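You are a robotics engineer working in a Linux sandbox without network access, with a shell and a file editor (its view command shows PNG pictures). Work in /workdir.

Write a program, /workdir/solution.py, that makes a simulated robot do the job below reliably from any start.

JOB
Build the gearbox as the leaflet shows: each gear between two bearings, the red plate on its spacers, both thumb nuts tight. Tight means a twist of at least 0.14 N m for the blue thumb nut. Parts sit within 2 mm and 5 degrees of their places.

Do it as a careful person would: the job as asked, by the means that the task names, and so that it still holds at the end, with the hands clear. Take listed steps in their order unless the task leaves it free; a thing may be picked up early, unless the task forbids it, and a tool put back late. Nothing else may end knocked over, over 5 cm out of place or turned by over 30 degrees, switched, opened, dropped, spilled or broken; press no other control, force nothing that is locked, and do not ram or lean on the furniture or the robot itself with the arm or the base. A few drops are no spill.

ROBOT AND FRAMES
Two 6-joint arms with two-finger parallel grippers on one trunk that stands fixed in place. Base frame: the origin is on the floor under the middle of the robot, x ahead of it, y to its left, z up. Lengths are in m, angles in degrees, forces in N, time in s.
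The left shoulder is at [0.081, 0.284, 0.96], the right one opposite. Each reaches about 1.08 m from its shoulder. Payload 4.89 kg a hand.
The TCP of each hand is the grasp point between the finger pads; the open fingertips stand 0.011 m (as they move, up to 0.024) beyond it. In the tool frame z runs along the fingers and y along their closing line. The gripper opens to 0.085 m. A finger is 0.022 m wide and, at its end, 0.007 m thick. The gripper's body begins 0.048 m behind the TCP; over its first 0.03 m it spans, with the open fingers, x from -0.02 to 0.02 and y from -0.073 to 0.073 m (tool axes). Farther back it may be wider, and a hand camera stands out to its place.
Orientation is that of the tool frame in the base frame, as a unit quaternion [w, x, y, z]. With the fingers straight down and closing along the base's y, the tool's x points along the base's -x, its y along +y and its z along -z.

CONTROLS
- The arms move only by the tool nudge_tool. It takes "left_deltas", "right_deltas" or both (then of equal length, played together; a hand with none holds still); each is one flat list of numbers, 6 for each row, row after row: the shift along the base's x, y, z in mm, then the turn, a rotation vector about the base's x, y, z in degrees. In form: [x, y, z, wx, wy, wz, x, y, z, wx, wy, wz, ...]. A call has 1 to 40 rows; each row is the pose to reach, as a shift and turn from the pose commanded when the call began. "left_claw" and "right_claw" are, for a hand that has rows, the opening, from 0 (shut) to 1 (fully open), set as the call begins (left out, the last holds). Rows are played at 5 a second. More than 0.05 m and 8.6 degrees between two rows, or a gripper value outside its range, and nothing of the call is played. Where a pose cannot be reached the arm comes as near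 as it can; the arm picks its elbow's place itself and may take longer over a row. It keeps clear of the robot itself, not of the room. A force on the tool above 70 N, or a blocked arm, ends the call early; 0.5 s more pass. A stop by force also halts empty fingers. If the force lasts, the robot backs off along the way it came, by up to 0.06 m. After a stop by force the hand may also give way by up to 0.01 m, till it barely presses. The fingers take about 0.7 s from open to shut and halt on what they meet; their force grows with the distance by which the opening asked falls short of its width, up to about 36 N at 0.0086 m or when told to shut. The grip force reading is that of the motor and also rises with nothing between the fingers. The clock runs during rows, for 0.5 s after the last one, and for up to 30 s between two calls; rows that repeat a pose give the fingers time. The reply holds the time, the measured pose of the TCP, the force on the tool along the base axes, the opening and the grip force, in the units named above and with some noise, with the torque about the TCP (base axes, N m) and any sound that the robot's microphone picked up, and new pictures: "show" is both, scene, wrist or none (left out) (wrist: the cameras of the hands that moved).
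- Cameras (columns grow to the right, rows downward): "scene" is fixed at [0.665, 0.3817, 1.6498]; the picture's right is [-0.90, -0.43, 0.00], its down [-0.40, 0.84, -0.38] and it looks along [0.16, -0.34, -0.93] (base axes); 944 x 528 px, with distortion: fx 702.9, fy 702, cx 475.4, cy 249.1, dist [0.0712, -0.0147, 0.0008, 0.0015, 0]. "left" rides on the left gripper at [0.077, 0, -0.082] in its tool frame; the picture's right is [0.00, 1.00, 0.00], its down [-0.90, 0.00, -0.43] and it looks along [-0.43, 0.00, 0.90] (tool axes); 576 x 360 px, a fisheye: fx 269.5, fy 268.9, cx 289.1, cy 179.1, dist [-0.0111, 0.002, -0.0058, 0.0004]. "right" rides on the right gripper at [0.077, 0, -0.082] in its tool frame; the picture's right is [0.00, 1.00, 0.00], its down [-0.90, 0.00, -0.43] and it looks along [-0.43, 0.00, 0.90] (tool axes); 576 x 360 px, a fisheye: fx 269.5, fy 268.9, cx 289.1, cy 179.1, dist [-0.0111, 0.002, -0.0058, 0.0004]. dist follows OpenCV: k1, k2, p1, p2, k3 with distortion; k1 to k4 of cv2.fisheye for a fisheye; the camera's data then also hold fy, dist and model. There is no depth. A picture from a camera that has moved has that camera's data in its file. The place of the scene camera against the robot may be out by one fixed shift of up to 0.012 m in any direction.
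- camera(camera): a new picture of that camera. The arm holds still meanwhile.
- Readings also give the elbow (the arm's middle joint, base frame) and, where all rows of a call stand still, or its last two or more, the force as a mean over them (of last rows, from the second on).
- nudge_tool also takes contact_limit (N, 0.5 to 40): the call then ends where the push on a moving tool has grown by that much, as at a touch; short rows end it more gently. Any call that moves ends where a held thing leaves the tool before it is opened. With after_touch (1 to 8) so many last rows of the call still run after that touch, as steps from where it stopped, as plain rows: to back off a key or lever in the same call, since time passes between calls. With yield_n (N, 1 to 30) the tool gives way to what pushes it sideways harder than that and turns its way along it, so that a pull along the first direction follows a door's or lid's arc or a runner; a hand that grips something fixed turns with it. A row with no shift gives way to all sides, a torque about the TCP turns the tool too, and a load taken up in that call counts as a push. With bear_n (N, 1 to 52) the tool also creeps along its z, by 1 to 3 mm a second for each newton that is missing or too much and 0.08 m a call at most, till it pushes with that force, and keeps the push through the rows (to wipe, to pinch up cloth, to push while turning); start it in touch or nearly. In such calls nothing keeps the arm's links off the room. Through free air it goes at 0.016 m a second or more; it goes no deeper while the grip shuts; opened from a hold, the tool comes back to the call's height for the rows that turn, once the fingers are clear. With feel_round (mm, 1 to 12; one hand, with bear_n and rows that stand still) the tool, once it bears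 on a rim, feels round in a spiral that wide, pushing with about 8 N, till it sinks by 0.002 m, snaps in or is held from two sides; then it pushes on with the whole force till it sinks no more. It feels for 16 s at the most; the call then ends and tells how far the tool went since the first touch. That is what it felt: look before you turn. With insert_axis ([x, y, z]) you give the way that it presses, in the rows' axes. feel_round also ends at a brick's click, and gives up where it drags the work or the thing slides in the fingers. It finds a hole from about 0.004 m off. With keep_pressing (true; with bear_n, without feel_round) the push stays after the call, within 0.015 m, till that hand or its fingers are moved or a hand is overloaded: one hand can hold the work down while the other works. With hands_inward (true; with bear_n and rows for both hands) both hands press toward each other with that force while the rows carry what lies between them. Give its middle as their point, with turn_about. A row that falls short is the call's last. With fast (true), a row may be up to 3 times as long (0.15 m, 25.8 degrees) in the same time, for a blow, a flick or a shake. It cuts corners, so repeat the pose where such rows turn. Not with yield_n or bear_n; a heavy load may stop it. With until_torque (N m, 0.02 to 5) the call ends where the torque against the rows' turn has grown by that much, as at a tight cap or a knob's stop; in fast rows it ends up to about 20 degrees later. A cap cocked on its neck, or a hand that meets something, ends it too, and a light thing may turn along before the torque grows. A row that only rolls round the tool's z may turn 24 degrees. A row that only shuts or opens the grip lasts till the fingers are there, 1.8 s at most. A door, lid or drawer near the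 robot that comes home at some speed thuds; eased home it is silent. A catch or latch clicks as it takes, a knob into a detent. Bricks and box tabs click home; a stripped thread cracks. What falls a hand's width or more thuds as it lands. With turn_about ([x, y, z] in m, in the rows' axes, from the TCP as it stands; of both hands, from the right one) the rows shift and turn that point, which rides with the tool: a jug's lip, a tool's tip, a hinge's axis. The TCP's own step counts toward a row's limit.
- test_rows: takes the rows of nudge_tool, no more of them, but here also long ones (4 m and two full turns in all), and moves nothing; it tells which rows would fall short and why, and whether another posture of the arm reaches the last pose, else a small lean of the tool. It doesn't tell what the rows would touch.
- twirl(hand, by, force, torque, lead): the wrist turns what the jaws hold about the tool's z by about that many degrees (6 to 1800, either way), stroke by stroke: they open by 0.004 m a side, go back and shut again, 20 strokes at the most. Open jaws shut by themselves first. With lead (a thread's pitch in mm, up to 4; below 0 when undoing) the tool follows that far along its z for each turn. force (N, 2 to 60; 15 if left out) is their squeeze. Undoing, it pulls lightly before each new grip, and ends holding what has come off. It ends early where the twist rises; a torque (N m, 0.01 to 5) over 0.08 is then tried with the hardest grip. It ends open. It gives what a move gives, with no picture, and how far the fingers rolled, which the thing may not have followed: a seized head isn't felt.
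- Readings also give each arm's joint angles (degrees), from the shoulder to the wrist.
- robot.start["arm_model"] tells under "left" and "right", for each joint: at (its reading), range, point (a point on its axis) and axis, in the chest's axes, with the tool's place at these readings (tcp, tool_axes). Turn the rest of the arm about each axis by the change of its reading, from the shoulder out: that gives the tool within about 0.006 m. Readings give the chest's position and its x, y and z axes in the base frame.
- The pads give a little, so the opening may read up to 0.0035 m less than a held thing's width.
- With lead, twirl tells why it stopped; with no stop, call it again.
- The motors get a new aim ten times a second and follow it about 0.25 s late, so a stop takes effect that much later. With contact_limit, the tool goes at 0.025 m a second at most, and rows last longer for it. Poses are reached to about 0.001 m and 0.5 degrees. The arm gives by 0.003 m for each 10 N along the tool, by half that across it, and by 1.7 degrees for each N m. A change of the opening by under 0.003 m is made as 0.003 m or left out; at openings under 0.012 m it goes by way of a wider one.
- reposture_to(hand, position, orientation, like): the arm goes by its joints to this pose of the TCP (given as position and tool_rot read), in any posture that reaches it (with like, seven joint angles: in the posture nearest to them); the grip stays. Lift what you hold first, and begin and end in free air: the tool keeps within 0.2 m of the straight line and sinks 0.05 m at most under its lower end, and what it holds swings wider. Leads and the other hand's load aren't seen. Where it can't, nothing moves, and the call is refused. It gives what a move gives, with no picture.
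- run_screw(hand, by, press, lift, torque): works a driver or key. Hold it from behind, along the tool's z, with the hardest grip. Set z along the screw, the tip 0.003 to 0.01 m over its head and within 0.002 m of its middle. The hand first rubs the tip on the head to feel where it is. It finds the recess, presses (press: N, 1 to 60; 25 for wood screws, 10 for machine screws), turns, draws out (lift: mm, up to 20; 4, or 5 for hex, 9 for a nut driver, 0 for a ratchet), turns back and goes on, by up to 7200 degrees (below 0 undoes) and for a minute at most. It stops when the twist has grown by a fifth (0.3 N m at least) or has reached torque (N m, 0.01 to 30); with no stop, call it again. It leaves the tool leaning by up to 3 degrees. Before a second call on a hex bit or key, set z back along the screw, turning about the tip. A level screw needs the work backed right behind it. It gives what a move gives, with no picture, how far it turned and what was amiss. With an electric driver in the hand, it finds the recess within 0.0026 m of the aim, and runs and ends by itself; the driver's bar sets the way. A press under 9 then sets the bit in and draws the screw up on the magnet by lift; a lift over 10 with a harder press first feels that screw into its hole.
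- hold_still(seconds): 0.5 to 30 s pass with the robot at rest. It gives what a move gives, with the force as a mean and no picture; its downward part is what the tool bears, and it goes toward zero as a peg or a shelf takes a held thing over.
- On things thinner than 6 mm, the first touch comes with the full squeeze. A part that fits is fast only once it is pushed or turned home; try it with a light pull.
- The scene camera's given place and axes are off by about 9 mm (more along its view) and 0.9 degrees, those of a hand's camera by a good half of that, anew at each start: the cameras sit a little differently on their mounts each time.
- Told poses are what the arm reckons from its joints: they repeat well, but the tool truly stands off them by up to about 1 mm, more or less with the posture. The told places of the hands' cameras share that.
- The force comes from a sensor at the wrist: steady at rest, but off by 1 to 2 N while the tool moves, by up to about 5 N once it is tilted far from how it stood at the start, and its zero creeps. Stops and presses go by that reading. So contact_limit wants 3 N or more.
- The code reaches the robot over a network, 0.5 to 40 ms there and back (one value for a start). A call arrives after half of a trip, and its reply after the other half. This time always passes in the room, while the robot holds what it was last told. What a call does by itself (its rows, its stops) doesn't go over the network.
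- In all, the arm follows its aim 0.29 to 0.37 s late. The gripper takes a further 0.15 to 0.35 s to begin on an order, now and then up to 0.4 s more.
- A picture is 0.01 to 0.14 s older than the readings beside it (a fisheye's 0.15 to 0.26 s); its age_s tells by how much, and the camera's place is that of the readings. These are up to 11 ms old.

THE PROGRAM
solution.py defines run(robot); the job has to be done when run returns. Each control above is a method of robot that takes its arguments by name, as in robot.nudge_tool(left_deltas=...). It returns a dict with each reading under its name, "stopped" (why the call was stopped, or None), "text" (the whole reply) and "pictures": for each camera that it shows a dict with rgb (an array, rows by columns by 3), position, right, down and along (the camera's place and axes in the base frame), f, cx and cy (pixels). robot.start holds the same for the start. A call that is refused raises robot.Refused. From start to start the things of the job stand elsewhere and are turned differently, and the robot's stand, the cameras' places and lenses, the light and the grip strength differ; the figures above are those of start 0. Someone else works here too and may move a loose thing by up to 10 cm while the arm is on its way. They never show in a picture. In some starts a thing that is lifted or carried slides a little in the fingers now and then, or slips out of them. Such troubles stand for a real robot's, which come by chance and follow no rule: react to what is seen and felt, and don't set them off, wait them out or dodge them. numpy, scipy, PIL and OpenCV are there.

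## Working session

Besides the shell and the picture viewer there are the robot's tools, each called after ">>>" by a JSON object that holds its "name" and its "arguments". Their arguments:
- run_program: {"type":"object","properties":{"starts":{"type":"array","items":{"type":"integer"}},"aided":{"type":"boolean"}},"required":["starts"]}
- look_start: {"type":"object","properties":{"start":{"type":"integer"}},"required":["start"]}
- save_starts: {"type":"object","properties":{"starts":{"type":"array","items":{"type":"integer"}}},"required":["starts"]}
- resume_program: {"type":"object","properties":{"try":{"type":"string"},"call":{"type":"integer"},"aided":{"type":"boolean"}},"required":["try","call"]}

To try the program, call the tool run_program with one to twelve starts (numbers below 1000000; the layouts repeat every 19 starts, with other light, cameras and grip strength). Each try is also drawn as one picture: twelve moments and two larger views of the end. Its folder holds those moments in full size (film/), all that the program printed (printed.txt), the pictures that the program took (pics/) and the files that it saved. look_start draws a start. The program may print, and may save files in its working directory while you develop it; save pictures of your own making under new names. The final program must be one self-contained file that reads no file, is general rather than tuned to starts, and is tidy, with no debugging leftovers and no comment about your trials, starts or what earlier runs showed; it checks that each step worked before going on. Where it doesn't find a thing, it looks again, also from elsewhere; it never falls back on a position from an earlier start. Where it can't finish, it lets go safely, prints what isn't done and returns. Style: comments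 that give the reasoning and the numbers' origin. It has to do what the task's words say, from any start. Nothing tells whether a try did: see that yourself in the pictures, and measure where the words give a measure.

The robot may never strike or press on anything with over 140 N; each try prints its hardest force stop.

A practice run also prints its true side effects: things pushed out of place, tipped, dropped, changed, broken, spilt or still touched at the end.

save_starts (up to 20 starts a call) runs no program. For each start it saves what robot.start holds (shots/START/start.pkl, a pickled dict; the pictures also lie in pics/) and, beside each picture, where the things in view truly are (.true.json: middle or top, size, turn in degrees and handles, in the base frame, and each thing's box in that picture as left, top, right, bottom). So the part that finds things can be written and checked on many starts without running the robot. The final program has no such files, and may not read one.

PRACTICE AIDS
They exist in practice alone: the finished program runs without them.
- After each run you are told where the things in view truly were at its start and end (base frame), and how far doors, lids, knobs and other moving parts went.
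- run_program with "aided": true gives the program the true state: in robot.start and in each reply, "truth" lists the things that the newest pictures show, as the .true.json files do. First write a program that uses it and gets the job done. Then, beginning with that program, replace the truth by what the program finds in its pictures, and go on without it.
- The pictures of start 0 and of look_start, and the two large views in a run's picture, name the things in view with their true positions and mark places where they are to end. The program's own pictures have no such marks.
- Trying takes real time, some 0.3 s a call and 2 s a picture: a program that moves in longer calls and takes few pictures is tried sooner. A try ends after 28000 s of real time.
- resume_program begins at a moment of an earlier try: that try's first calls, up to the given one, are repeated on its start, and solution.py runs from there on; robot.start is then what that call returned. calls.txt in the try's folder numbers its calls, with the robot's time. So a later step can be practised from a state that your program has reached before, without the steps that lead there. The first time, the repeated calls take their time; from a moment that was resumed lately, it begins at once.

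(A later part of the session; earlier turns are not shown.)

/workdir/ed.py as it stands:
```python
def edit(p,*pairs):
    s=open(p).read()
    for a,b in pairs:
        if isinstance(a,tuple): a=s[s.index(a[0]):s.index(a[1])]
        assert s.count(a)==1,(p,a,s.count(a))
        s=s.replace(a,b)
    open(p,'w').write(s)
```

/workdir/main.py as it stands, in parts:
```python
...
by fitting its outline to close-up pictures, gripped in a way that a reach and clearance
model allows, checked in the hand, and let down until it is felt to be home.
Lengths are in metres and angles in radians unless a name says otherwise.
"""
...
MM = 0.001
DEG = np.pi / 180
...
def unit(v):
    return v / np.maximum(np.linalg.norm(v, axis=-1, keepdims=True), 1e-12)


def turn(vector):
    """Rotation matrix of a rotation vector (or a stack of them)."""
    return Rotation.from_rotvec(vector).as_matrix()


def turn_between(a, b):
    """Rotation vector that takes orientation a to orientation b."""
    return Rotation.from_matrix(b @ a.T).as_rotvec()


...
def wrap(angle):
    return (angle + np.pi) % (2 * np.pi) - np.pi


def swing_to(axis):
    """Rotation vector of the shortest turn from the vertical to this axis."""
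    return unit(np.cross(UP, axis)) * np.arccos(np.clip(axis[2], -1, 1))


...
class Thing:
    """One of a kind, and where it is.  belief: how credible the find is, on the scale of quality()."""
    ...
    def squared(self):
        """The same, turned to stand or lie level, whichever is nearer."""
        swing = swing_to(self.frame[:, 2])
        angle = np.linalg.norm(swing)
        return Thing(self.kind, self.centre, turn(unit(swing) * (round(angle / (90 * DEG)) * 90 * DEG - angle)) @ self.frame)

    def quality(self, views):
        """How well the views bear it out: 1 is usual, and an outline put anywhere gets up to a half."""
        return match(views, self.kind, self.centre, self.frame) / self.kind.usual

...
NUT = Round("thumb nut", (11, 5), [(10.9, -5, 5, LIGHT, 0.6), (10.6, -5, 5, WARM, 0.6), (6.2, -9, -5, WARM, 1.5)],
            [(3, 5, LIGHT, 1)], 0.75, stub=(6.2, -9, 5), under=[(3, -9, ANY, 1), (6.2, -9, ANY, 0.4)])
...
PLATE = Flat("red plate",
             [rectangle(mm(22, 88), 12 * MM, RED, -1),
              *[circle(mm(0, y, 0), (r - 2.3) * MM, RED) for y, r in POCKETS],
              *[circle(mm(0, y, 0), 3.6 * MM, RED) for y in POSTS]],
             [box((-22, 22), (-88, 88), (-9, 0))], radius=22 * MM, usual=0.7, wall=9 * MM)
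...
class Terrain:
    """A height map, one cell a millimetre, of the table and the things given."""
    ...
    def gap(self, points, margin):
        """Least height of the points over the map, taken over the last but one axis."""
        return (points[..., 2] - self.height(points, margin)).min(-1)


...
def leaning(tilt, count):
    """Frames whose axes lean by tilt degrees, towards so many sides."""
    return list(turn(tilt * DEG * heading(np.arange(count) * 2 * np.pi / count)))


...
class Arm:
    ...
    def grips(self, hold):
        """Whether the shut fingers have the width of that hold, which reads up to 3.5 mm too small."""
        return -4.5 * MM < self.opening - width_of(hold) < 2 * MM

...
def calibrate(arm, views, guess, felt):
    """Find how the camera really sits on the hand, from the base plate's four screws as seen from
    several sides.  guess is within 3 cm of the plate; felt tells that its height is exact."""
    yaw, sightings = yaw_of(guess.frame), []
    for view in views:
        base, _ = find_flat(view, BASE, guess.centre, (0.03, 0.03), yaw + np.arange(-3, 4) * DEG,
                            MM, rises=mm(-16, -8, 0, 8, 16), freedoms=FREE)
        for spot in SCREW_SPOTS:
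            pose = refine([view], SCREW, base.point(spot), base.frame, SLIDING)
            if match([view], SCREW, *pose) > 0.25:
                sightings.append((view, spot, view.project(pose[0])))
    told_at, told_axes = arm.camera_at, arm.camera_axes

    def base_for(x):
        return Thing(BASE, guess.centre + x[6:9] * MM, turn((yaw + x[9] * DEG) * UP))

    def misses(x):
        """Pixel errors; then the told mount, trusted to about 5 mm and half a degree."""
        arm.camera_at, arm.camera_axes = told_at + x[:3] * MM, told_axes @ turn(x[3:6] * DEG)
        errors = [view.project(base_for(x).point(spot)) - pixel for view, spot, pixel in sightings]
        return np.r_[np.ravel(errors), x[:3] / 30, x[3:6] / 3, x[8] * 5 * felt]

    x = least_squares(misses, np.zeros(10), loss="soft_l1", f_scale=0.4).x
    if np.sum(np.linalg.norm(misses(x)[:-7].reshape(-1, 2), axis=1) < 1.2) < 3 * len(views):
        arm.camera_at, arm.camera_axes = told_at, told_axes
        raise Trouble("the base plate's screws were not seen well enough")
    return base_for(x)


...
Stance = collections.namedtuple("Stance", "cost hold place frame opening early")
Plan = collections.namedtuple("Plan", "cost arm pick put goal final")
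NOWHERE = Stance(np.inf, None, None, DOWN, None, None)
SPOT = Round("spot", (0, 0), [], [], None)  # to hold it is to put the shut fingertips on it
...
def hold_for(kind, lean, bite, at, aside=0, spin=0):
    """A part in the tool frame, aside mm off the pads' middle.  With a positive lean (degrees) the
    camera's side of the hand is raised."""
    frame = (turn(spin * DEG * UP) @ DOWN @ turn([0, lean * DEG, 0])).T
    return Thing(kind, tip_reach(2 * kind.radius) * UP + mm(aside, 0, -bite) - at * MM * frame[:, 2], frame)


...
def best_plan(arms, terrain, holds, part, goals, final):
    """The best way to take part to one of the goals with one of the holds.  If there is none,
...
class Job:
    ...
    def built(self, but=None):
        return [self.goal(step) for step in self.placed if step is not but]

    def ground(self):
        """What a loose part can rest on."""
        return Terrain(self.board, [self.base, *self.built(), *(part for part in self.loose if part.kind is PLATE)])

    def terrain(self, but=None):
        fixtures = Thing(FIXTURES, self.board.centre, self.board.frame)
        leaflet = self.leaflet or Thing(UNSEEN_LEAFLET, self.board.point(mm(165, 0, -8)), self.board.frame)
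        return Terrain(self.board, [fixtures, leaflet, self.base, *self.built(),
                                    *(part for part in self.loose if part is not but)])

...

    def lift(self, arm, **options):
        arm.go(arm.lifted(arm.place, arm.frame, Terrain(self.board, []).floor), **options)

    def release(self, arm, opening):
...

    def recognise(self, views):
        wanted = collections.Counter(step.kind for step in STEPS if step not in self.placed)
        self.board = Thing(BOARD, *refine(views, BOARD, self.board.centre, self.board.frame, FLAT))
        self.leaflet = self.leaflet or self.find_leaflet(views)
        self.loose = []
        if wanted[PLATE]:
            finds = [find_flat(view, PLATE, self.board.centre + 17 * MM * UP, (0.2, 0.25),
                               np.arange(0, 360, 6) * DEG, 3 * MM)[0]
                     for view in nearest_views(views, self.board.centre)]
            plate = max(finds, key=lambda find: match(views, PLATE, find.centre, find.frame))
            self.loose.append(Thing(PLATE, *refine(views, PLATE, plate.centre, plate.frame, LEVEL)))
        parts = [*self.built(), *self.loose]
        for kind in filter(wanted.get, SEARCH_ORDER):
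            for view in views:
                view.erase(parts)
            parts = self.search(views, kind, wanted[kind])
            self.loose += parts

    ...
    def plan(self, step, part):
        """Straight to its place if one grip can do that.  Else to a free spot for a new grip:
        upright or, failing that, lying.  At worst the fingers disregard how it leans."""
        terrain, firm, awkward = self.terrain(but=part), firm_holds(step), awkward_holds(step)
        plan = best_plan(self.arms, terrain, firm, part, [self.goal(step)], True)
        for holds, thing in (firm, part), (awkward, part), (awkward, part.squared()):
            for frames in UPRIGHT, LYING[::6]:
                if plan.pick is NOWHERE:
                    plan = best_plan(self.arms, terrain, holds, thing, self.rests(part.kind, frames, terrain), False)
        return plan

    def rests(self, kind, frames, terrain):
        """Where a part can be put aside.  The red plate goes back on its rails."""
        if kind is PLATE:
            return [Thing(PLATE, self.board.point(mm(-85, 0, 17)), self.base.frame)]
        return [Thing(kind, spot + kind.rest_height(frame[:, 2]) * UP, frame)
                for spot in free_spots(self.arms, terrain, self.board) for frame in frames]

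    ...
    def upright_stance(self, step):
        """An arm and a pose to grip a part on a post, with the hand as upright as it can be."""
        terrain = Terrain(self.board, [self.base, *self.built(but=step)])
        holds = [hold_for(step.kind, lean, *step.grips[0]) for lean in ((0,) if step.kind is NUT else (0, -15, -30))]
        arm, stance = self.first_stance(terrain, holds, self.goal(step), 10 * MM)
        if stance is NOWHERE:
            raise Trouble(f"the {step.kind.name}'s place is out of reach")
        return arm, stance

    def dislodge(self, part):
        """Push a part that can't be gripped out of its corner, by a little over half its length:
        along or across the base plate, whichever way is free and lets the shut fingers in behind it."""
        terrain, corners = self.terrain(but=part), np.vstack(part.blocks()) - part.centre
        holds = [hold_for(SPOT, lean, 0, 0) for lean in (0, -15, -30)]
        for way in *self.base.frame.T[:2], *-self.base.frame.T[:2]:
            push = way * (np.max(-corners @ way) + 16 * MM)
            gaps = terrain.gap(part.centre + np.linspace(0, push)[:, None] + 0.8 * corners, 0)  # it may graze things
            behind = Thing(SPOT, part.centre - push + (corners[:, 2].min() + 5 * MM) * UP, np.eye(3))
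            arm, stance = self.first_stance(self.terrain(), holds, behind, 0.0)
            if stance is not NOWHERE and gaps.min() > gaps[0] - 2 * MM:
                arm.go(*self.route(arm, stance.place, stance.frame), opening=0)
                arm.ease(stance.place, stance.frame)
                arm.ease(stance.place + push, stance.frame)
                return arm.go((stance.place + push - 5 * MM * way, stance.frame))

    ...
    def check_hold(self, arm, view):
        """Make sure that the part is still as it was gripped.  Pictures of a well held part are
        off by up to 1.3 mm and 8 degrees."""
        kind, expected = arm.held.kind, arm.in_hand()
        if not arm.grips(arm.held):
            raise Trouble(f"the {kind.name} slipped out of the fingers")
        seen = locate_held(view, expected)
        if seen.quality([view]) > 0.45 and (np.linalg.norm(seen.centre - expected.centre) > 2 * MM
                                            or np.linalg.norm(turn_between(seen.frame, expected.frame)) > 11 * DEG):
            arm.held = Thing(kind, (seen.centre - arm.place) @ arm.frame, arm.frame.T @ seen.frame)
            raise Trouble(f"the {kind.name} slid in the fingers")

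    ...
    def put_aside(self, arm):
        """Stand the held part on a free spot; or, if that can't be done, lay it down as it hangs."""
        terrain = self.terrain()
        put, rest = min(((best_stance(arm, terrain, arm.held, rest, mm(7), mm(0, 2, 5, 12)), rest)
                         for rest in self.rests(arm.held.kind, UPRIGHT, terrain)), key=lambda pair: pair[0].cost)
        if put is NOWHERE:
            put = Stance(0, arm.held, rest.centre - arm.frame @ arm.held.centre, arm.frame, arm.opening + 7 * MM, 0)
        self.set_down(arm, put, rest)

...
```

>>> {"name": "resume_program", "arguments": {"try": "027_start4", "call": 425, "aided": true}}

```text
start 4: the program ran to its end; ended at 1532 s after 27 calls; force stops 0; side effects: gearbox nut1 is still touched; picture: runs/036_start4/film.png
truly, at the start (base frame, m): small sealed bearing middle [0.79, 0.225, 0.752], turned -90.0 degrees; small sealed bearing middle [0.784, 0.153, 0.752], turned -128.0 degrees; small gear middle [0.89, 0.207, 0.761], turned -39.0 degrees; small sealed bearing middle [0.715, 0.225, 0.752], turned -90.0 degrees; small sealed bearing middle [0.715, 0.16, 0.752], turned -90.0 degrees; medium gear middle [0.875, 0.155, 0.767], turned -90.0 degrees; large sealed bearing middle [0.79, -0.155, 0.752], turned -90.0 degrees; large sealed bearing middle [0.791, -0.212, 0.752], turned -168.0 degrees; large gear middle [0.875, -0.17, 0.767], turned -90.0 degrees; gearbox top plate middle [0.705, 0.0, 0.76], turned -90.0 degrees; spacer sleeve middle [0.688, -0.295, 0.746], turned 178.0 degrees; spacer sleeve middle [0.722, -0.118, 0.762], turned 117.0 degrees; blue thumb nut middle [0.908, 0.04, 0.755], turned -90.0 degrees; blue thumb nut middle [0.908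, -0.04, 0.755], turned -90.0 degrees; gearbox kit board middle [0.79, 0.0, 0.751], turned -90.0 degrees; gearbox base plate middle [0.825, 0.0, 0.777], turned -90.0 degrees
truly, at the end (base frame, m): small sealed bearing middle [0.827, 0.014, 0.786], turned 178.0 degrees; small sealed bearing middle [0.828, 0.047, 0.786], turned -171.0 degrees; medium gear middle [0.826, 0.014, 0.773], turned -123.0 degrees; large sealed bearing middle [0.825, -0.032, 0.786], turned -89.0 degrees; large gear middle [0.825, -0.032, 0.773], turned -11.0 degrees; gearbox top plate middle [0.826, 0.001, 0.789], turned -92.0 degrees; spacer sleeve middle [0.828, 0.077, 0.77], turned -107.0 degrees; blue thumb nut middle [0.824, -0.075, 0.8], turned -176.0 degrees; blue thumb nut middle [0.828, 0.077, 0.8], turned -142.0 degrees; gearbox base plate middle [0.826, 0.001, 0.777], turned -91.0 degrees; gearbox kit board middle [0.79, 0.0, 0.751], turned -90.0 degrees; gearbox leaflet middle [1.08, 0.04, 0.873], turned -97.0 degrees
zero 0.0225
[0.06, 0.03, 0.03] 23.1 0.0216 [('blue thumb n', 0.8, -137.0), ('gearbox base', 0.777, -91.0)]
0 85.1 0.198 [('blue thumb n', 0.8, -137.0), ('gearbox base', 0.777, -91.0)]
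1 84.3 0.188 [('blue thumb n', 0.8, -137.0), ('gearbox base', 0.777, -91.0)]
2 83.1 0.208 [('blue thumb n', 0.8, -138.0), ('gearbox base', 0.777, -91.0)]
3 82.5 0.228 [('blue thumb n', 0.8, -138.0), ('gearbox base', 0.777, -91.0)]
4 81.1 0.198 [('blue thumb n', 0.8, -138.0), ('gearbox base', 0.777, -91.0)]
5 80.3 0.158 [('blue thumb n', 0.8, -139.0), ('gearbox base', 0.777, -91.0)]
6 79.2 0.208 [('blue thumb n', 0.8, -139.0), ('gearbox base', 0.777, -91.0)]
7 78.2 0.188 [('blue thumb n', 0.8, -139.0), ('gearbox base', 0.777, -91.0)]
8 77.2 0.178 [('blue thumb n', 0.8, -140.0), ('gearbox base', 0.777, -91.0)]
9 76.0 0.158 [('blue thumb n', 0.8, -140.0), ('gearbox base', 0.777, -91.0)]
10 75.2 0.148 [('blue thumb n', 0.8, -140.0), ('gearbox base', 0.777, -91.0)]
11 74.2 0.158 [('blue thumb n', 0.8, -140.0), ('gearbox base', 0.777, -91.0)]
12 73.2 0.158 [('blue thumb n', 0.8, -141.0), ('gearbox base', 0.777, -91.0)]
13 72.2 0.168 [('blue thumb n', 0.8, -141.0), ('gearbox base', 0.777, -91.0)]
14 71.2 0.168 [('blue thumb n', 0.8, -141.0), ('gearbox base', 0.777, -91.0)]
15 70.0 0.158 [('blue thumb n', 0.8, -141.0), ('gearbox base', 0.777, -91.0)]
16 69.2 0.148 [('blue thumb n', 0.8, -141.0), ('gearbox base', 0.777, -91.0)]
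17 68.2 0.108 [('blue thumb n', 0.8, -141.0), ('gearbox base', 0.777, -91.0)]
18 67.2 0.128 [('blue thumb n', 0.8, -142.0), ('gearbox base', 0.777, -91.0)]
19 66.2 0.118 [('blue thumb n', 0.8, -142.0), ('gearbox base', 0.777, -91.0)]
20 65.3 0.108 [('blue thumb n', 0.8, -142.0), ('gearbox base', 0.777, -91.0)]
21 64.2 0.098 [('blue thumb n', 0.8, -142.0), ('gearbox base', 0.777, -91.0)]
```

```bash
cd /workdir; ./build.sh; cat build.sh; awk 'length>115 {print FILENAME":"FNR": "length}' src/*.py; python3 -m pyflakes main.py 2>&1 | head; python3 - <<'EOF'
import ast,re
s=open('/workdir/main.py').read();t=ast.parse(s)
names=set()
for n in ast.walk(t):
    if isinstance(n,(ast.FunctionDef,ast.ClassDef)): names.add(n.name)
    if isinstance(n,ast.Name) and isinstance(n.ctx,ast.Store): names.add(n.id)
    if isinstance(n,ast.Attribute) and isinstance(n.ctx,ast.Store): names.add(n.attr)
    if isinstance(n,ast.arg): names.add(n.arg)
print([n for n in names if len(re.findall(r'\b'+n+r'\b',s))<2])
EOF
```

```text
#!/bin/bash
cd /workdir; cat src/*.py > main.py; python3 -c "import main"
src/20_kit.py:96: 125
src/50_job.py:36: 116
src/50_job.py:289: 117
src/50_job.py:323: 117
src/50_job.py:336: 117
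src/50_job.py:371: 116
src/50_job.py:408: 116
python3.13: No module named pyflakes
['run']
```

```bash
cd /workdir && python3 - <<'EOF'
from ed import edit
edit('src/00_head.py',('''model allows, checked in the hand, and let down until it is felt to be home.
Lengths''','''model allows, checked in the hand, and let down until it is felt to be home.  Whenever a
check fails, the hand is emptied, the table is surveyed anew and the step starts again.
Lengths'''))
edit('src/20_kit.py',('''        swing = swing_to(self.frame[:, 2])
        angle = np.linalg.norm(swing)
        return Thing(self.kind, self.centre, turn(unit(swing) * (round(angle / (90 * DEG)) * 90 * DEG - angle)) @ self.frame)
''','''        swing = swing_to(self.frame[:, 2])
        excess = wrap(4 * np.linalg.norm(swing)) / 4
        return Thing(self.kind, self.centre, turn(-excess * unit(swing)) @ self.frame)
'''))
edit('src/30_arm.py',('''    x = least_squares(misses, np.zeros(10), loss="soft_l1", f_scale=0.4).x
    if np.sum(np.linalg.norm(misses(x)[:-7].reshape(-1, 2), axis=1) < 1.2) < 3 * len(views):
''','''    x = least_squares(misses, np.zeros(10), loss="soft_l1", f_scale=0.4).x
    errors = np.linalg.norm(misses(x)[:2 * len(sightings)].reshape(-1, 2), axis=1)
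    if np.sum(errors < 1.2) < 3 * len(views):  # a good fit leaves 0.3 pixels; a post may hide one screw
'''),
('''    def base_for(x):
''','''    def base_for(x):
        """x holds the camera's shift and turn, then the plate's shift and yaw, in mm and degrees."""
'''))
edit('src/40_plan.py',('''Plan = collections.namedtuple("Plan", "cost arm pick put goal final")
''','''# Two stances with one hold.  final: the goal is the part's place in the gearbox, not a halt on the way.
Plan = collections.namedtuple("Plan", "cost arm pick put goal final")
'''))
edit('src/50_job.py',
('''        return Terrain(self.board, [self.base, *self.built(), *(part for part in self.loose if part.kind is PLATE)])
''','''        plates = [part for part in self.loose if part.kind is PLATE]
        return Terrain(self.board, [self.base, *self.built(), *plates])
'''),
('''    def terrain(self, but=None):
''','''    def terrain(self, but=None):
        """All that a hand has to keep clear of."""
'''),
('''                    plan = best_plan(self.arms, terrain, holds, thing, self.rests(part.kind, frames, terrain), False)
''','''                    rests = self.rests(part.kind, frames, terrain)
                    plan = best_plan(self.arms, terrain, holds, thing, rests, False)
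'''),
('''        holds = [hold_for(step.kind, lean, *step.grips[0]) for lean in ((0,) if step.kind is NUT else (0, -15, -30))]
''','''        leans = (0,) if step.kind is NUT else (0, -15, -30)  # a nut has to be turned about its axis
        holds = [hold_for(step.kind, lean, *step.grips[0]) for lean in leans]
'''),
('''            gaps = terrain.gap(part.centre + np.linspace(0, push)[:, None] + 0.8 * corners, 0)  # it may graze things
''','''            path = part.centre + np.linspace(0, push)
            gaps = terrain.gap(path[:, None] + 0.8 * corners, 0)  # shrunk, as it may graze things
'''),
('''        if seen.quality([view]) > 0.45 and (np.linalg.norm(seen.centre - expected.centre) > 2 * MM
                                            or np.linalg.norm(turn_between(seen.frame, expected.frame)) > 11 * DEG):
''','''        shift, swing = seen.centre - expected.centre, turn_between(seen.frame, expected.frame)
        if seen.quality([view]) > 0.45 and (np.linalg.norm(shift) > 2 * MM or np.linalg.norm(swing) > 11 * DEG):
'''),
('''            put = Stance(0, arm.held, rest.centre - arm.frame @ arm.held.centre, arm.frame, arm.opening + 7 * MM, 0)
''','''            place = rest.centre - arm.frame @ arm.held.centre
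            put = Stance(0, arm.held, place, arm.frame, arm.opening + 7 * MM, 0)
'''),
('''    def recognise(self, views):
''','''    def recognise(self, views):
        """List the parts that are still to be built in."""
'''),
('''    def lift(self, arm, **options):
''','''    def lift(self, arm, **options):
        """Straight up to the height at which hands travel."""
'''))
EOF
./build.sh; awk 'length>115 {print FILENAME":"FNR": "length}' src/*.py; python3 - <<'EOF'
import sys;sys.path.insert(0,'/workdir')
from main import *
for t in (0,10,44,46,89,100,134,136,170,180):
    f=leaning(t,5)[2];s=Thing(NUT,np.zeros(3),f).squared();print(t,round(np.degrees(np.arccos(np.clip(s.frame[2,2],-1,1))),1),end='; ')
EOF
./mkdev.sh "drop=0.3,tmax=3200"
```

```text
0 0.0; 10 0.0; 44 0.0; 46 90.0; 89 90.0; 100 90.0; 134 90.0; 136 180.0; 170 180.0; 180 179.9; 
```

>>> {"name": "run_program", "arguments": {"starts": [2,8,9,13,14,15,16,17,18,19,20,21], "aided": true}}

```text
start 2: the program ran to its end; ended at 1471 s after 460 calls; force stops 0; side effects: none; picture: runs/037_start2/film.png
truly, at the start (base frame, m): small sealed bearing middle [0.82, 0.259, 0.752], turned 2.0 degrees; small sealed bearing middle [0.84, 0.21, 0.752], turned -90.0 degrees; small gear middle [0.925, 0.275, 0.767], turned -90.0 degrees; small sealed bearing middle [0.781, 0.27, 0.752], turned 22.0 degrees; small sealed bearing middle [0.765, 0.21, 0.752], turned -90.0 degrees; medium gear middle [0.931, 0.192, 0.764], turned 156.0 degrees; large sealed bearing middle [0.832, -0.122, 0.752], turned -157.0 degrees; large sealed bearing middle [0.84, -0.175, 0.752], turned -90.0 degrees; large gear middle [0.925, -0.12, 0.767], turned -90.0 degrees; gearbox top plate middle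 [0.755, 0.05, 0.76], turned -90.0 degrees; spacer sleeve middle [1.002, -0.014, 0.754], turned -11.0 degrees; spacer sleeve middle [0.883, -0.182, 0.762], turned 43.0 degrees; blue thumb nut middle [0.958, 0.09, 0.755], turned -90.0 degrees; blue thumb nut middle [0.958, 0.01, 0.755], turned -90.0 degrees
truly, at the end (base frame, m): small sealed bearing middle [0.879, 0.097, 0.786], turned 179.0 degrees; small gear middle [0.879, 0.097, 0.773], turned 178.0 degrees; small sealed bearing middle [0.878, 0.064, 0.786], turned 179.0 degrees; medium gear middle [0.878, 0.064, 0.773], turned 114.0 degrees; large sealed bearing middle [0.876, 0.019, 0.786], turned -21.0 degrees; large gear middle [0.876, 0.019, 0.773], turned -21.0 degrees; gearbox top plate middle [0.755, 0.05, 0.76], turned -90.0 degrees; spacer sleeve middle [1.007, 0.019, 0.746], turned 151.0 degrees; spacer sleeve middle [0.875, -0.025, 0.77], turned 120.0 degrees; blue thumb nut middle [0.958, 0.09, 0.755], turned -90.0 degrees; blue thumb nut middle [0.958, 0.01, 0.755], turned -90.0 degrees
[189] trouble: let go on purpose
[214] trouble: the spacer could not be gripped as it lay
[238] trouble: the spacer could not be gripped as it lay
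[261] trouble: the spacer is not where it was seen
[285] trouble: the spacer is not where it was seen
[310] trouble: the spacer could not be gripped as it lay
[334] trouble: the spacer could not be gripped as it lay
[357] trouble: the spacer is not where it was seen
[382] trouble: the spacer is not where it was seen
[406] trouble: the spacer could not be gripped as it lay
[430] trouble: the spacer could not be gripped as it lay
[457] trouble: the fingers did not close on the spacer
[457] giving up: it failed too often
[460] not done: place spacer, place red plate, place thumb nut, place thumb nut, tighten thumb nut, tighten thumb nut
real 2304 s, sim 1471 s

start 8: the program ran to its end; ended at 1627 s after 479 calls; force stops 0; side effects: none; picture: runs/037_start8/film.png
truly, at the start (base frame, m): small sealed bearing middle [0.787, 0.256, 0.752], turned -152.0 degrees; small sealed bearing middle [0.792, 0.197, 0.752], turned 83.0 degrees; small gear middle [0.875, 0.275, 0.767], turned -90.0 degrees; small sealed bearing middle [0.715, 0.275, 0.752], turned -90.0 degrees; small sealed bearing middle [0.715, 0.21, 0.752], turned -90.0 degrees; medium gear middle [0.875, 0.205, 0.767], turned -90.0 degrees; large sealed bearing middle [0.79, -0.105, 0.752], turned -90.0 degrees; large sealed bearing middle [0.79, -0.175, 0.752], turned -90.0 degrees; large gear middle [0.875, -0.12, 0.767], turned -90.0 degrees; gearbox top plate middle [0.705, 0.05, 0.76], turned -90.0 degrees; spacer sleeve middle [0.719, -0.207, 0.762], turned 50.0 degrees; spacer sleeve middle [0.644, -0.241, 0.754], turned -141.0 degrees; blue thumb nut middle [0.89, 0.074, 0.755], turned 5.0 degrees; blue thumb nut middle [0.908, 0.01, 0.755], turned -90.0 degrees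; gearbox kit board middle [0.79, 0.05, 0.751], turned -90.0 degrees; gearbox base plate middle [0.825, 0.05, 0.777], turned -90.0 degrees
truly, at the end (base frame, m): small sealed bearing middle [0.825, 0.064, 0.786], turned 13.0 degrees; small gear middle [0.825, 0.097, 0.773], turned 118.0 degrees; small sealed bearing middle [0.825, 0.097, 0.786], turned -168.0 degrees; medium gear middle [0.825, 0.064, 0.773], turned -170.0 degrees; large sealed bearing middle [0.825, 0.018, 0.786], turned -107.0 degrees; large gear middle [0.825, 0.018, 0.773], turned -87.0 degrees; gearbox top plate middle [0.825, 0.051, 0.789], turned -90.0 degrees; spacer sleeve middle [0.825, -0.025, 0.77], turned 129.0 degrees; blue thumb nut middle [0.825, -0.025, 0.8], turned 12.0 degrees; blue thumb nut middle [0.825, 0.127, 0.8], turned 173.0 degrees
[92] trouble: let go on purpose
[134] trouble: let go on purpose
[175] trouble: let go on purpose
[244] trouble: let go on purpose
[272] trouble: the right hand did not get there: stopped in row 2 (right hand): the force on the tool changed by as much as was asked; the commanded pose now lies on the row's line, as far along as the tool got
[366] trouble: let go on purpose
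[479] the gearbox is built
real 3127 s, sim 1627 s

start 9: the program ran to its end; ended at 1274 s after 379 calls; force stops 0; side effects: none; picture: runs/037_start9/film.png
truly, at the start (base frame, m): small sealed bearing middle [0.79, 0.175, 0.752], turned -90.0 degrees; small sealed bearing middle [0.78, 0.1, 0.752], turned 5.0 degrees; small gear middle [0.861, 0.173, 0.764], turned 71.0 degrees; small sealed bearing middle [0.715, 0.175, 0.752], turned -90.0 degrees; small sealed bearing middle [0.724, 0.094, 0.752], turned 56.0 degrees; medium gear middle [0.875, 0.105, 0.767], turned -90.0 degrees; large sealed bearing middle [0.79, -0.205, 0.752], turned -90.0 degrees; large sealed bearing middle [0.79, -0.275, 0.752], turned -90.0 degrees; large gear middle [0.857, -0.208, 0.764], turned -36.0 degrees; gearbox top plate middle [0.705, -0.05, 0.76], turned -90.0 degrees; spacer sleeve middle [0.893, -0.046, 0.762], turned 129.0 degrees; spacer sleeve middle [0.629, -0.204, 0.754], turned -125.0 degrees; blue thumb nut middle [0.908, -0.01, 0.755], turned -90.0 degrees; blue thumb nut middle [0.908, -0.09, 0.755], turned -90.0 degrees; gearbox kit board middle [0.79, -0.05, 0.751], turned -90.0 degrees; gearbox base plate middle [0.825, -0.05, 0.777], turned -90.0 degrees
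truly, at the end (base frame, m): small sealed bearing middle [0.825, -0.003, 0.786], turned -170.0 degrees; small sealed bearing middle [0.825, -0.003, 0.76], turned 65.0 degrees; small gear middle [0.825, -0.003, 0.773], turned -9.0 degrees; small sealed bearing middle [0.825, -0.036, 0.786], turned -30.0 degrees; medium gear middle [0.825, -0.036, 0.773], turned 102.0 degrees; large sealed bearing middle [0.825, -0.082, 0.786], turned -10.0 degrees; large gear middle [0.825, -0.082, 0.773], turned 29.0 degrees; gearbox top plate middle [0.825, -0.048, 0.789], turned -90.0 degrees; spacer sleeve middle [0.825, 0.027, 0.77], turned -172.0 degrees; spacer sleeve middle [0.825, -0.126, 0.77], turned 21.0 degrees; blue thumb nut middle [0.825, 0.027, 0.8], turned -40.0 degrees; blue thumb nut middle [0.825, -0.125, 0.8], turned -70.0 degrees
[77] trouble: let go on purpose
[184] trouble: let go on purpose
[265] trouble: let go on purpose
[379] the gearbox is built
real 2473 s, sim 1274 s

start 13: the program ran to its end; ended at 2416 s after 737 calls; force stops 0; side effects: none; picture: runs/037_start13/film.png
truly, at the start (base frame, m): small sealed bearing middle [0.79, 0.325, 0.752], turned -90.0 degrees; small sealed bearing middle [0.79, 0.26, 0.752], turned -90.0 degrees; small gear middle [0.894, 0.341, 0.764], turned 124.0 degrees; small sealed bearing middle [0.715, 0.325, 0.752], turned -90.0 degrees; small sealed bearing middle [0.715, 0.26, 0.752], turned -90.0 degrees; medium gear middle [0.882, 0.272, 0.764], turned 56.0 degrees; large sealed bearing middle [0.804, -0.074, 0.752], turned -4.0 degrees; large sealed bearing middle [0.79, -0.125, 0.752], turned -90.0 degrees; large gear middle [0.875, -0.07, 0.767], turned -90.0 degrees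; gearbox top plate middle [0.705, 0.1, 0.76], turned -90.0 degrees; spacer sleeve middle [0.747, -0.093, 0.762], turned -69.0 degrees; spacer sleeve middle [0.904, -0.019, 0.762], turned -24.0 degrees; blue thumb nut middle [0.893, 0.157, 0.755], turned -173.0 degrees; blue thumb nut middle [0.908, 0.06, 0.755], turned -90.0 degrees; gearbox kit board middle [0.79, 0.1, 0.751], turned -90.0 degrees; gearbox base plate middle [0.825, 0.1, 0.777], turned -90.0 degrees
truly, at the end (base frame, m): small gear middle [0.826, 0.146, 0.773], turned -12.0 degrees; small sealed bearing middle [0.825, 0.114, 0.786], turned 162.0 degrees; small sealed bearing middle [0.826, 0.146, 0.786], turned -43.0 degrees; medium gear middle [0.825, 0.114, 0.773], turned -94.0 degrees; large sealed bearing middle [0.825, 0.068, 0.786], turned -150.0 degrees; large gear middle [0.825, 0.068, 0.773], turned 42.0 degrees; gearbox top plate middle [0.825, 0.1, 0.789], turned -90.0 degrees; spacer sleeve middle [0.825, 0.025, 0.77], turned -131.0 degrees; blue thumb nut middle [0.825, 0.024, 0.8], turned 19.0 degrees; blue thumb nut middle [0.825, 0.176, 0.8], turned 172.0 degrees
[42] trouble: let go on purpose
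[70] trouble: let go on purpose
[110] trouble: let go on purpose
[138] trouble: let go on purpose
[192] trouble: let go on purpose
[233] trouble: let go on purpose
[290] trouble: let go on purpose
[318] trouble: let go on purpose
[346] trouble: let go on purpose
[374] trouble: let go on purpose
[413] trouble: the left arm was stopped: stopped in row 10 (left hand): the held thing left the tool; the commanded pose is now the measured one
[441] trouble: let go on purpose
[499] trouble: let go on purpose
[530] trouble: let go on purpose
[561] trouble: let go on purpose
[623] trouble: let go on purpose
[737] the gearbox is built
real 4259 s, sim 2416 s

start 14: the program ran to its end; ended at 1904 s after 576 calls; force stops 0; side effects: none; picture: runs/037_start14/film.png
truly, at the start (base frame, m): small sealed bearing middle [0.84, 0.275, 0.752], turned -90.0 degrees; small sealed bearing middle [0.84, 0.21, 0.752], turned -90.0 degrees; small gear middle [0.925, 0.275, 0.767], turned -90.0 degrees; small sealed bearing middle [0.765, 0.275, 0.752], turned -90.0 degrees; small sealed bearing middle [0.765, 0.21, 0.752], turned -90.0 degrees; medium gear middle [0.925, 0.205, 0.767], turned -90.0 degrees; large sealed bearing middle [0.84, -0.105, 0.752], turned -90.0 degrees; large sealed bearing middle [0.84, -0.163, 0.752], turned -148.0 degrees; large gear middle [0.925, -0.12, 0.767], turned -90.0 degrees; gearbox top plate middle [0.755, 0.05, 0.76], turned -90.0 degrees; spacer sleeve middle [0.938, -0.211, 0.762], turned 136.0 degrees; spacer sleeve middle [0.972, -0.058, 0.762], turned 6.0 degrees; blue thumb nut middle [0.958, 0.09, 0.755], turned -90.0 degrees; blue thumb nut middle [0.958, 0.01, 0.755], turned -90.0 degrees; gearbox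 kit board middle [0.84, 0.05, 0.751], turned -90.0 degrees
truly, at the end (base frame, m): small sealed bearing middle [0.875, 0.095, 0.786], turned -170.0 degrees; small gear middle [0.876, 0.095, 0.773], turned 95.0 degrees; small sealed bearing middle [0.874, 0.063, 0.786], turned -172.0 degrees; medium gear middle [0.874, 0.063, 0.773], turned 153.0 degrees; large sealed bearing middle [0.873, 0.017, 0.786], turned 146.0 degrees; large gear middle [0.873, 0.017, 0.773], turned -20.0 degrees; gearbox top plate middle [0.874, 0.05, 0.789], turned -92.0 degrees; spacer sleeve middle [0.876, 0.126, 0.77], turned 23.0 degrees; blue thumb nut middle [0.872, -0.026, 0.8], turned 164.0 degrees; blue thumb nut middle [0.876, 0.126, 0.8], turned -18.0 degrees
[51] trouble: let go on purpose
[103] trouble: let go on purpose
[144] trouble: let go on purpose
[185] trouble: let go on purpose
[214] trouble: let go on purpose
[268] trouble: let go on purpose
[309] trouble: let go on purpose
[379] trouble: let go on purpose
[410] trouble: let go on purpose
[464] trouble: let go on purpose
[576] the gearbox is built
real 3497 s, sim 1904 s

start 15: the program ran to its end; ended at 1291 s after 385 calls; force stops 0; side effects: none; picture: runs/037_start15/film.png
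truly, at the start (base frame, m): small sealed bearing middle [0.805, 0.335, 0.752], turned 29.0 degrees; small sealed bearing middle [0.794, 0.278, 0.752], turned -104.0 degrees; small gear middle [0.875, 0.325, 0.767], turned -90.0 degrees; small sealed bearing middle [0.715, 0.325, 0.752], turned -90.0 degrees; small sealed bearing middle [0.715, 0.26, 0.752], turned -90.0 degrees; medium gear middle [0.875, 0.255, 0.767], turned -90.0 degrees; large sealed bearing middle [0.79, -0.055, 0.752], turned -90.0 degrees; large sealed bearing middle [0.79, -0.125, 0.752], turned -90.0 degrees; large gear middle [0.908, -0.074, 0.764], turned 7.0 degrees; gearbox top plate middle [0.705, 0.1, 0.76], turned -90.0 degrees; spacer sleeve middle [0.626, -0.111, 0.754], turned -49.0 degrees; spacer sleeve middle [0.659, -0.026, 0.762], turned -34.0 degrees; blue thumb nut middle [0.908, 0.14, 0.755], turned -90.0 degrees; blue thumb nut middle [0.908, 0.06, 0.755], turned -90.0 degrees; gearbox kit board middle [0.79, 0.1, 0.751], turned -90.0 degrees
truly, at the end (base frame, m): small sealed bearing middle [0.825, 0.147, 0.786], turned -61.0 degrees; small gear middle [0.825, 0.147, 0.773], turned -180.0 degrees; small sealed bearing middle [0.825, 0.114, 0.786], turned -180.0 degrees; medium gear middle [0.825, 0.114, 0.773], turned 80.0 degrees; large sealed bearing middle [0.825, 0.068, 0.786], turned -151.0 degrees; large gear middle [0.825, 0.068, 0.773], turned 82.0 degrees; gearbox top plate middle [0.825, 0.101, 0.789], turned -90.0 degrees; spacer sleeve middle [0.825, 0.025, 0.77], turned -171.0 degrees; blue thumb nut middle [0.825, 0.025, 0.8], turned 176.0 degrees; blue thumb nut middle [0.825, 0.177, 0.8], turned 152.0 degrees
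[77] trouble: let go on purpose
[133] trouble: let go on purpose
[199] trouble: let go on purpose
[276] trouble: let go on purpose
[307] trouble: let go on purpose
[385] the gearbox is built
real 2446 s, sim 1290 s

start 16: the program ran to its end; ended at 2237 s after 695 calls; force stops 1, the hardest at 70 N; side effects: none; picture: runs/037_start16/film.png
truly, at the start (base frame, m): small sealed bearing middle [0.79, 0.225, 0.752], turned -90.0 degrees; small sealed bearing middle [0.79, 0.16, 0.752], turned -90.0 degrees; small gear middle [0.875, 0.225, 0.767], turned -90.0 degrees; small sealed bearing middle [0.715, 0.225, 0.752], turned -90.0 degrees; small sealed bearing middle [0.735, 0.149, 0.752], turned 156.0 degrees; medium gear middle [0.859, 0.162, 0.764], turned 1.0 degrees; large sealed bearing middle [0.79, -0.155, 0.752], turned -90.0 degrees; large sealed bearing middle [0.773, -0.215, 0.752], turned 17.0 degrees; large gear middle [0.875, -0.17, 0.767], turned -90.0 degrees; gearbox top plate middle [0.705, 0.0, 0.76], turned -90.0 degrees; spacer sleeve middle [0.927, -0.077, 0.762], turned 173.0 degrees; spacer sleeve middle [0.866, -0.231, 0.762], turned -178.0 degrees; blue thumb nut middle [0.908, 0.04, 0.755], turned -90.0 degrees; blue thumb nut middle [0.908, -0.04, 0.755], turned -90.0 degrees; gearbox kit board middle [0.79, 0.0, 0.751], turned -90.0 degrees; gearbox base plate middle [0.825, 0.0, 0.777], turned -90.0 degrees
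truly, at the end (base frame, m): small sealed bearing middle [0.823, 0.013, 0.786], turned -133.0 degrees; small gear middle [0.824, 0.046, 0.773], turned 179.0 degrees; small sealed bearing middle [0.824, 0.046, 0.786], turned 61.0 degrees; medium gear middle [0.824, 0.013, 0.773], turned -69.0 degrees; large sealed bearing middle [0.823, -0.033, 0.786], turned 96.0 degrees; large gear middle [0.823, -0.033, 0.773], turned -151.0 degrees; gearbox top plate middle [0.823, 0.0, 0.789], turned -91.0 degrees; blue thumb nut middle [0.824, 0.076, 0.8], turned 24.0 degrees; blue thumb nut middle [0.822, -0.076, 0.8], turned 166.0 degrees
[20] trouble: the left arm was stopped: stopped in row 1 (left hand): the force on the tool passed its limit at 70 N (the readings are from after the stop); the commanded pose is now the measured one
[64] trouble: let go on purpose
[90] trouble: the left arm was stopped: stopped in row 9 (left hand): the held thing left the tool; the commanded pose is now the measured one
[117] trouble: the left arm was stopped: stopped in row 9 (left hand): the held thing left the tool; the commanded pose is now the measured one
[157] trouble: let go on purpose
[247] trouble: the large gear did not go in
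[331] trouble: let go on purpose
[355] trouble: the fingers did not close on the small bearing
[382] trouble: let go on purpose
[409] trouble: let go on purpose
[450] trouble: let go on purpose
[545] trouble: the left arm was stopped: stopped in row 7 (left hand): the held thing left the tool; the commanded pose is now the measured one
[588] trouble: the thumb nut slid in the fingers
[591] trouble: the left arm was stopped: stopped in row 13 (left hand): the held thing left the tool; the commanded pose is now the measured one
[695] the gearbox is built
real 4089 s, sim 2237 s

start 17: the program ran to its end; ended at 1466 s after 442 calls; force stops 0; side effects: none; picture: runs/037_start17/film.png
truly, at the start (base frame, m): small sealed bearing middle [0.79, 0.125, 0.752], turned -90.0 degrees; small sealed bearing middle [0.777, 0.061, 0.752], turned -123.0 degrees; small gear middle [0.875, 0.125, 0.767], turned -90.0 degrees; small sealed bearing middle [0.715, 0.125, 0.752], turned -90.0 degrees; small sealed bearing middle [0.73, 0.042, 0.752], turned -150.0 degrees; medium gear middle [0.876, 0.036, 0.764], turned 125.0 degrees; large sealed bearing middle [0.787, -0.268, 0.752], turned -152.0 degrees; large sealed bearing middle [0.79, -0.325, 0.752], turned -90.0 degrees; large gear middle [0.875, -0.27, 0.767], turned -90.0 degrees; gearbox top plate middle [0.705, -0.1, 0.76], turned -90.0 degrees; spacer sleeve middle [0.66, -0.282, 0.762], turned 104.0 degrees; spacer sleeve middle [0.704, -0.22, 0.762], turned -39.0 degrees; blue thumb nut middle [0.901, -0.043, 0.755], turned 51.0 degrees; blue thumb nut middle [0.908, -0.14, 0.755], turned -90.0 degrees; gearbox kit board middle [0.79, -0.1, 0.751], turned -90.0 degrees; gearbox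 base plate middle [0.825, -0.1, 0.777], turned -90.0 degrees
truly, at the end (base frame, m): small sealed bearing middle [0.825, -0.054, 0.786], turned -170.0 degrees; small sealed bearing middle [0.825, -0.087, 0.786], turned -53.0 degrees; small gear middle [0.825, -0.054, 0.773], turned -169.0 degrees; medium gear middle [0.825, -0.086, 0.773], turned 107.0 degrees; large sealed bearing middle [0.825, -0.132, 0.786], turned -44.0 degrees; large gear middle [0.825, -0.132, 0.773], turned -30.0 degrees; gearbox top plate middle [0.825, -0.1, 0.789], turned -90.0 degrees; spacer sleeve middle [0.825, -0.024, 0.77], turned -9.0 degrees; blue thumb nut middle [0.825, -0.024, 0.8], turned 75.0 degrees; blue thumb nut middle [0.824, -0.176, 0.8], turned -67.0 degrees
[41] trouble: let go on purpose
[81] trouble: let go on purpose
[109] trouble: let go on purpose
[149] trouble: let go on purpose
[188] trouble: let go on purpose
[230] trouble: let go on purpose
[442] the gearbox is built
real 2730 s, sim 1466 s

start 18: the program ran to its end; ended at 1435 s after 408 calls; force stops 0; side effects: none; picture: runs/037_start18/film.png
truly, at the start (base frame, m): small sealed bearing middle [0.79, 0.275, 0.752], turned -90.0 degrees; small sealed bearing middle [0.79, 0.223, 0.752], turned 54.0 degrees; small gear middle [0.897, 0.302, 0.761], turned -31.0 degrees; small sealed bearing middle [0.715, 0.275, 0.752], turned -90.0 degrees; small sealed bearing middle [0.715, 0.21, 0.752], turned -90.0 degrees; medium gear middle [0.875, 0.205, 0.767], turned -90.0 degrees; large sealed bearing middle [0.79, -0.105, 0.752], turned -90.0 degrees; large sealed bearing middle [0.79, -0.175, 0.752], turned -90.0 degrees; large gear middle [0.897, -0.132, 0.764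], turned -170.0 degrees; gearbox top plate middle [0.705, 0.05, 0.76], turned -90.0 degrees; spacer sleeve middle [0.653, -0.082, 0.762], turned 165.0 degrees; spacer sleeve middle [0.912, -0.061, 0.762], turned -135.0 degrees; blue thumb nut middle [0.908, 0.09, 0.755], turned -90.0 degrees; blue thumb nut middle [0.895, 0.026, 0.755], turned -87.0 degrees; gearbox kit board middle [0.79, 0.05, 0.751], turned -90.0 degrees; gearbox base plate middle [0.825, 0.05, 0.777], turned -90.0 degrees
truly, at the end (base frame, m): small sealed bearing middle [0.822, 0.063, 0.786], turned 103.0 degrees; small sealed bearing middle [0.824, 0.096, 0.786], turned -50.0 degrees; small gear middle [0.824, 0.096, 0.773], turned -37.0 degrees; medium gear middle [0.822, 0.063, 0.773], turned -172.0 degrees; large sealed bearing middle [0.82, 0.017, 0.786], turned -152.0 degrees; large gear middle [0.82, 0.018, 0.773], turned 83.0 degrees; gearbox top plate middle [0.822, 0.05, 0.789], turned -93.0 degrees; spacer sleeve middle [0.819, -0.026, 0.77], turned -125.0 degrees; blue thumb nut middle [0.819, -0.026, 0.8], turned 144.0 degrees; blue thumb nut middle [0.825, 0.126, 0.8], turned -177.0 degrees
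[53] trouble: let go on purpose
[81] trouble: let go on purpose
[149] trouble: let go on purpose
[198] trouble: the left hand did not get there: stopped in row 16 (left hand): the force on the tool changed by as much as was asked; the commanded pose now lies on the row's line, as far along as the tool got
[235] trouble: let go on purpose
[326] trouble: let go on purpose
[408] the gearbox is built
real 2950 s, sim 1435 s

start 19: the program ran to its end; ended at 1848 s after 563 calls; force stops 0; side effects: none; picture: runs/037_start19/film.png
truly, at the start (base frame, m): small sealed bearing middle [0.84, 0.275, 0.752], turned -90.0 degrees; small sealed bearing middle [0.84, 0.21, 0.752], turned -90.0 degrees; small gear middle [0.912, 0.285, 0.764], turned 131.0 degrees; small sealed bearing middle [0.765, 0.275, 0.752], turned -90.0 degrees; small sealed bearing middle [0.772, 0.213, 0.752], turned -100.0 degrees; medium gear middle [0.925, 0.205, 0.767], turned -90.0 degrees; large sealed bearing middle [0.857, -0.085, 0.752], turned 77.0 degrees; large sealed bearing middle [0.84, -0.175, 0.752], turned -90.0 degrees; large gear middle [0.925, -0.12, 0.767], turned -90.0 degrees; gearbox top plate middle [0.755, 0.05, 0.76], turned -90.0 degrees; spacer sleeve middle [0.75, -0.077, 0.762], turned 57.0 degrees; spacer sleeve middle [0.68, -0.15, 0.754], turned 163.0 degrees; blue thumb nut middle [0.958, 0.09, 0.755], turned -90.0 degrees; blue thumb nut middle [0.958, 0.01, 0.755], turned -90.0 degrees
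truly, at the end (base frame, m): small sealed bearing middle [0.874, 0.097, 0.786], turned -106.0 degrees; small gear middle [0.874, 0.097, 0.773], turned 161.0 degrees; small sealed bearing middle [0.874, 0.064, 0.786], turned 151.0 degrees; medium gear middle [0.874, 0.064, 0.773], turned -170.0 degrees; large sealed bearing middle [0.874, 0.019, 0.786], turned -78.0 degrees; large gear middle [0.874, 0.019, 0.773], turned -21.0 degrees; gearbox top plate middle [0.875, 0.051, 0.789], turned -90.0 degrees; spacer sleeve middle [0.875, 0.127, 0.77], turned -50.0 degrees; spacer sleeve middle [0.874, -0.025, 0.77], turned -115.0 degrees; blue thumb nut middle [0.874, -0.025, 0.8], turned 179.0 degrees; blue thumb nut middle [0.875, 0.127, 0.8], turned -12.0 degrees
[78] trouble: let go on purpose
[132] trouble: let go on purpose
[160] trouble: let go on purpose
[216] trouble: let go on purpose
[258] trouble: let go on purpose
[344] trouble: let go on purpose
[414] trouble: the red plate did not go in
[467] trouble: the fingers did not close on the thumb nut
[563] the gearbox is built
real 3540 s, sim 1848 s

start 20: the program ran to its end; ended at 1756 s after 511 calls; force stops 0; side effects: none; picture: runs/037_start20/film.png
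truly, at the start (base frame, m): small sealed bearing middle [0.778, 0.236, 0.752], turned -44.0 degrees; small sealed bearing middle [0.79, 0.16, 0.752], turned -90.0 degrees; small gear middle [0.875, 0.225, 0.767], turned -90.0 degrees; small sealed bearing middle [0.718, 0.243, 0.752], turned -177.0 degrees; small sealed bearing middle [0.715, 0.16, 0.752], turned -90.0 degrees; medium gear middle [0.875, 0.155, 0.767], turned -90.0 degrees; large sealed bearing middle [0.79, -0.155, 0.752], turned -90.0 degrees; large sealed bearing middle [0.79, -0.225, 0.752], turned -90.0 degrees; large gear middle [0.875, -0.17, 0.767], turned -90.0 degrees; gearbox top plate middle [0.705, 0.0, 0.76], turned -90.0 degrees; spacer sleeve middle [0.708, -0.12, 0.762], turned -55.0 degrees; spacer sleeve middle [0.645, -0.245, 0.762], turned -128.0 degrees; blue thumb nut middle [0.908, 0.04, 0.755], turned -90.0 degrees; blue thumb nut middle [0.903, -0.029, 0.755], turned -57.0 degrees; gearbox kit board middle [0.79, 0.0, 0.751], turned -90.0 degrees; gearbox base plate middle [0.825, 0.0, 0.777], turned -90.0 degrees
truly, at the end (base frame, m): small sealed bearing middle [0.825, 0.048, 0.786], turned -134.0 degrees; small gear middle [0.825, 0.048, 0.773], turned 179.0 degrees; small sealed bearing middle [0.825, 0.015, 0.786], turned 97.0 degrees; medium gear middle [0.824, 0.015, 0.773], turned -170.0 degrees; large sealed bearing middle [0.824, -0.031, 0.786], turned 0.0 degrees; large gear middle [0.824, -0.031, 0.773], turned -11.0 degrees; gearbox top plate middle [0.825, 0.002, 0.789], turned -91.0 degrees; spacer sleeve middle [0.824, -0.075, 0.77], turned 23.0 degrees; spacer sleeve middle [0.826, 0.078, 0.77], turned -24.0 degrees; blue thumb nut middle [0.824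, -0.075, 0.8], turned -178.0 degrees; blue thumb nut middle [0.825, 0.077, 0.8], turned -32.0 degrees
[55] trouble: let go on purpose
[82] trouble: let go on purpose
[109] trouble: let go on purpose
[136] trouble: let go on purpose
[302] trouble: let go on purpose
[333] trouble: let go on purpose
[364] trouble: let go on purpose
[511] the gearbox is built
real 3301 s, sim 1756 s

start 21: the program ran to its end; ended at 3212 s after 1103 calls; force stops 0; side effects: none; picture: runs/037_start21/film.png
truly, at the start (base frame, m): small sealed bearing middle [0.82, 0.259, 0.752], turned 2.0 degrees; small sealed bearing middle [0.84, 0.21, 0.752], turned -90.0 degrees; small gear middle [0.925, 0.275, 0.767], turned -90.0 degrees; small sealed bearing middle [0.781, 0.27, 0.752], turned 22.0 degrees; small sealed bearing middle [0.765, 0.21, 0.752], turned -90.0 degrees; medium gear middle [0.931, 0.192, 0.764], turned 156.0 degrees; large sealed bearing middle [0.832, -0.122, 0.752], turned -157.0 degrees; large sealed bearing middle [0.84, -0.175, 0.752], turned -90.0 degrees; large gear middle [0.925, -0.12, 0.767], turned -90.0 degrees; gearbox top plate middle [0.755, 0.05, 0.76], turned -90.0 degrees; spacer sleeve middle [1.002, -0.014, 0.754], turned -11.0 degrees; spacer sleeve middle [0.883, -0.182, 0.762], turned 43.0 degrees; blue thumb nut middle [0.958, 0.09, 0.755], turned -90.0 degrees; blue thumb nut middle [0.958, 0.01, 0.755], turned -90.0 degrees
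truly, at the end (base frame, m): small sealed bearing middle [0.875, 0.096, 0.786], turned -48.0 degrees; small sealed bearing middle [0.875, 0.063, 0.786], turned -167.0 degrees; small gear middle [0.875, 0.096, 0.773], turned 135.0 degrees; medium gear middle [0.875, 0.063, 0.773], turned 126.0 degrees; large sealed bearing middle [0.875, 0.017, 0.786], turned -22.0 degrees; large gear middle [0.875, 0.017, 0.773], turned -20.0 degrees; gearbox top plate middle [0.875, 0.05, 0.789], turned -90.0 degrees; spacer sleeve middle [0.874, 0.126, 0.77], turned -68.0 degrees; spacer sleeve middle [0.875, -0.026, 0.77], turned 122.0 degrees; blue thumb nut middle [0.874, 0.126, 0.8], turned 7.0 degrees; blue thumb nut middle [0.875, -0.026, 0.8], turned -176.0 degrees; gearbox base plate middle [0.875, 0.05, 0.777], turned -90.0 degrees; gearbox kit board middle [0.84, 0.05, 0.751], turned -90.0 degrees; gearbox leaflet middle [1.164, -0.022, 0.873], turned -96.0 degrees
[53] trouble: let go on purpose
[95] trouble: let go on purpose
[149] trouble: let go on purpose
[177] trouble: let go on purpose
[275] trouble: the right arm was stopped: stopped in row 9 (right hand): the held thing left the tool; the commanded pose is now the measured one
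[360] trouble: let go on purpose
[402] trouble: the thumb nut slid in the fingers
[438] trouble: let go on purpose
[462] trouble: the thumb nut is not where it was seen
[484] trouble: no thumb nut was found
[528] trouble: the thumb nut slid in the fingers
[563] trouble: the thumb nut slid in the fingers
[599] trouble: let go on purpose
[647] trouble: let go on purpose
[678] trouble: let go on purpose
[708] trouble: the thumb nut slid in the fingers
[835] trouble: the thumb nut did not screw down
[888] trouble: the thumb nut did not screw down
[942] trouble: the thumb nut did not screw down
[997] trouble: the thumb nut did not screw down
[1051] trouble: the thumb nut did not screw down
real 5046 s, sim 3212 s
```

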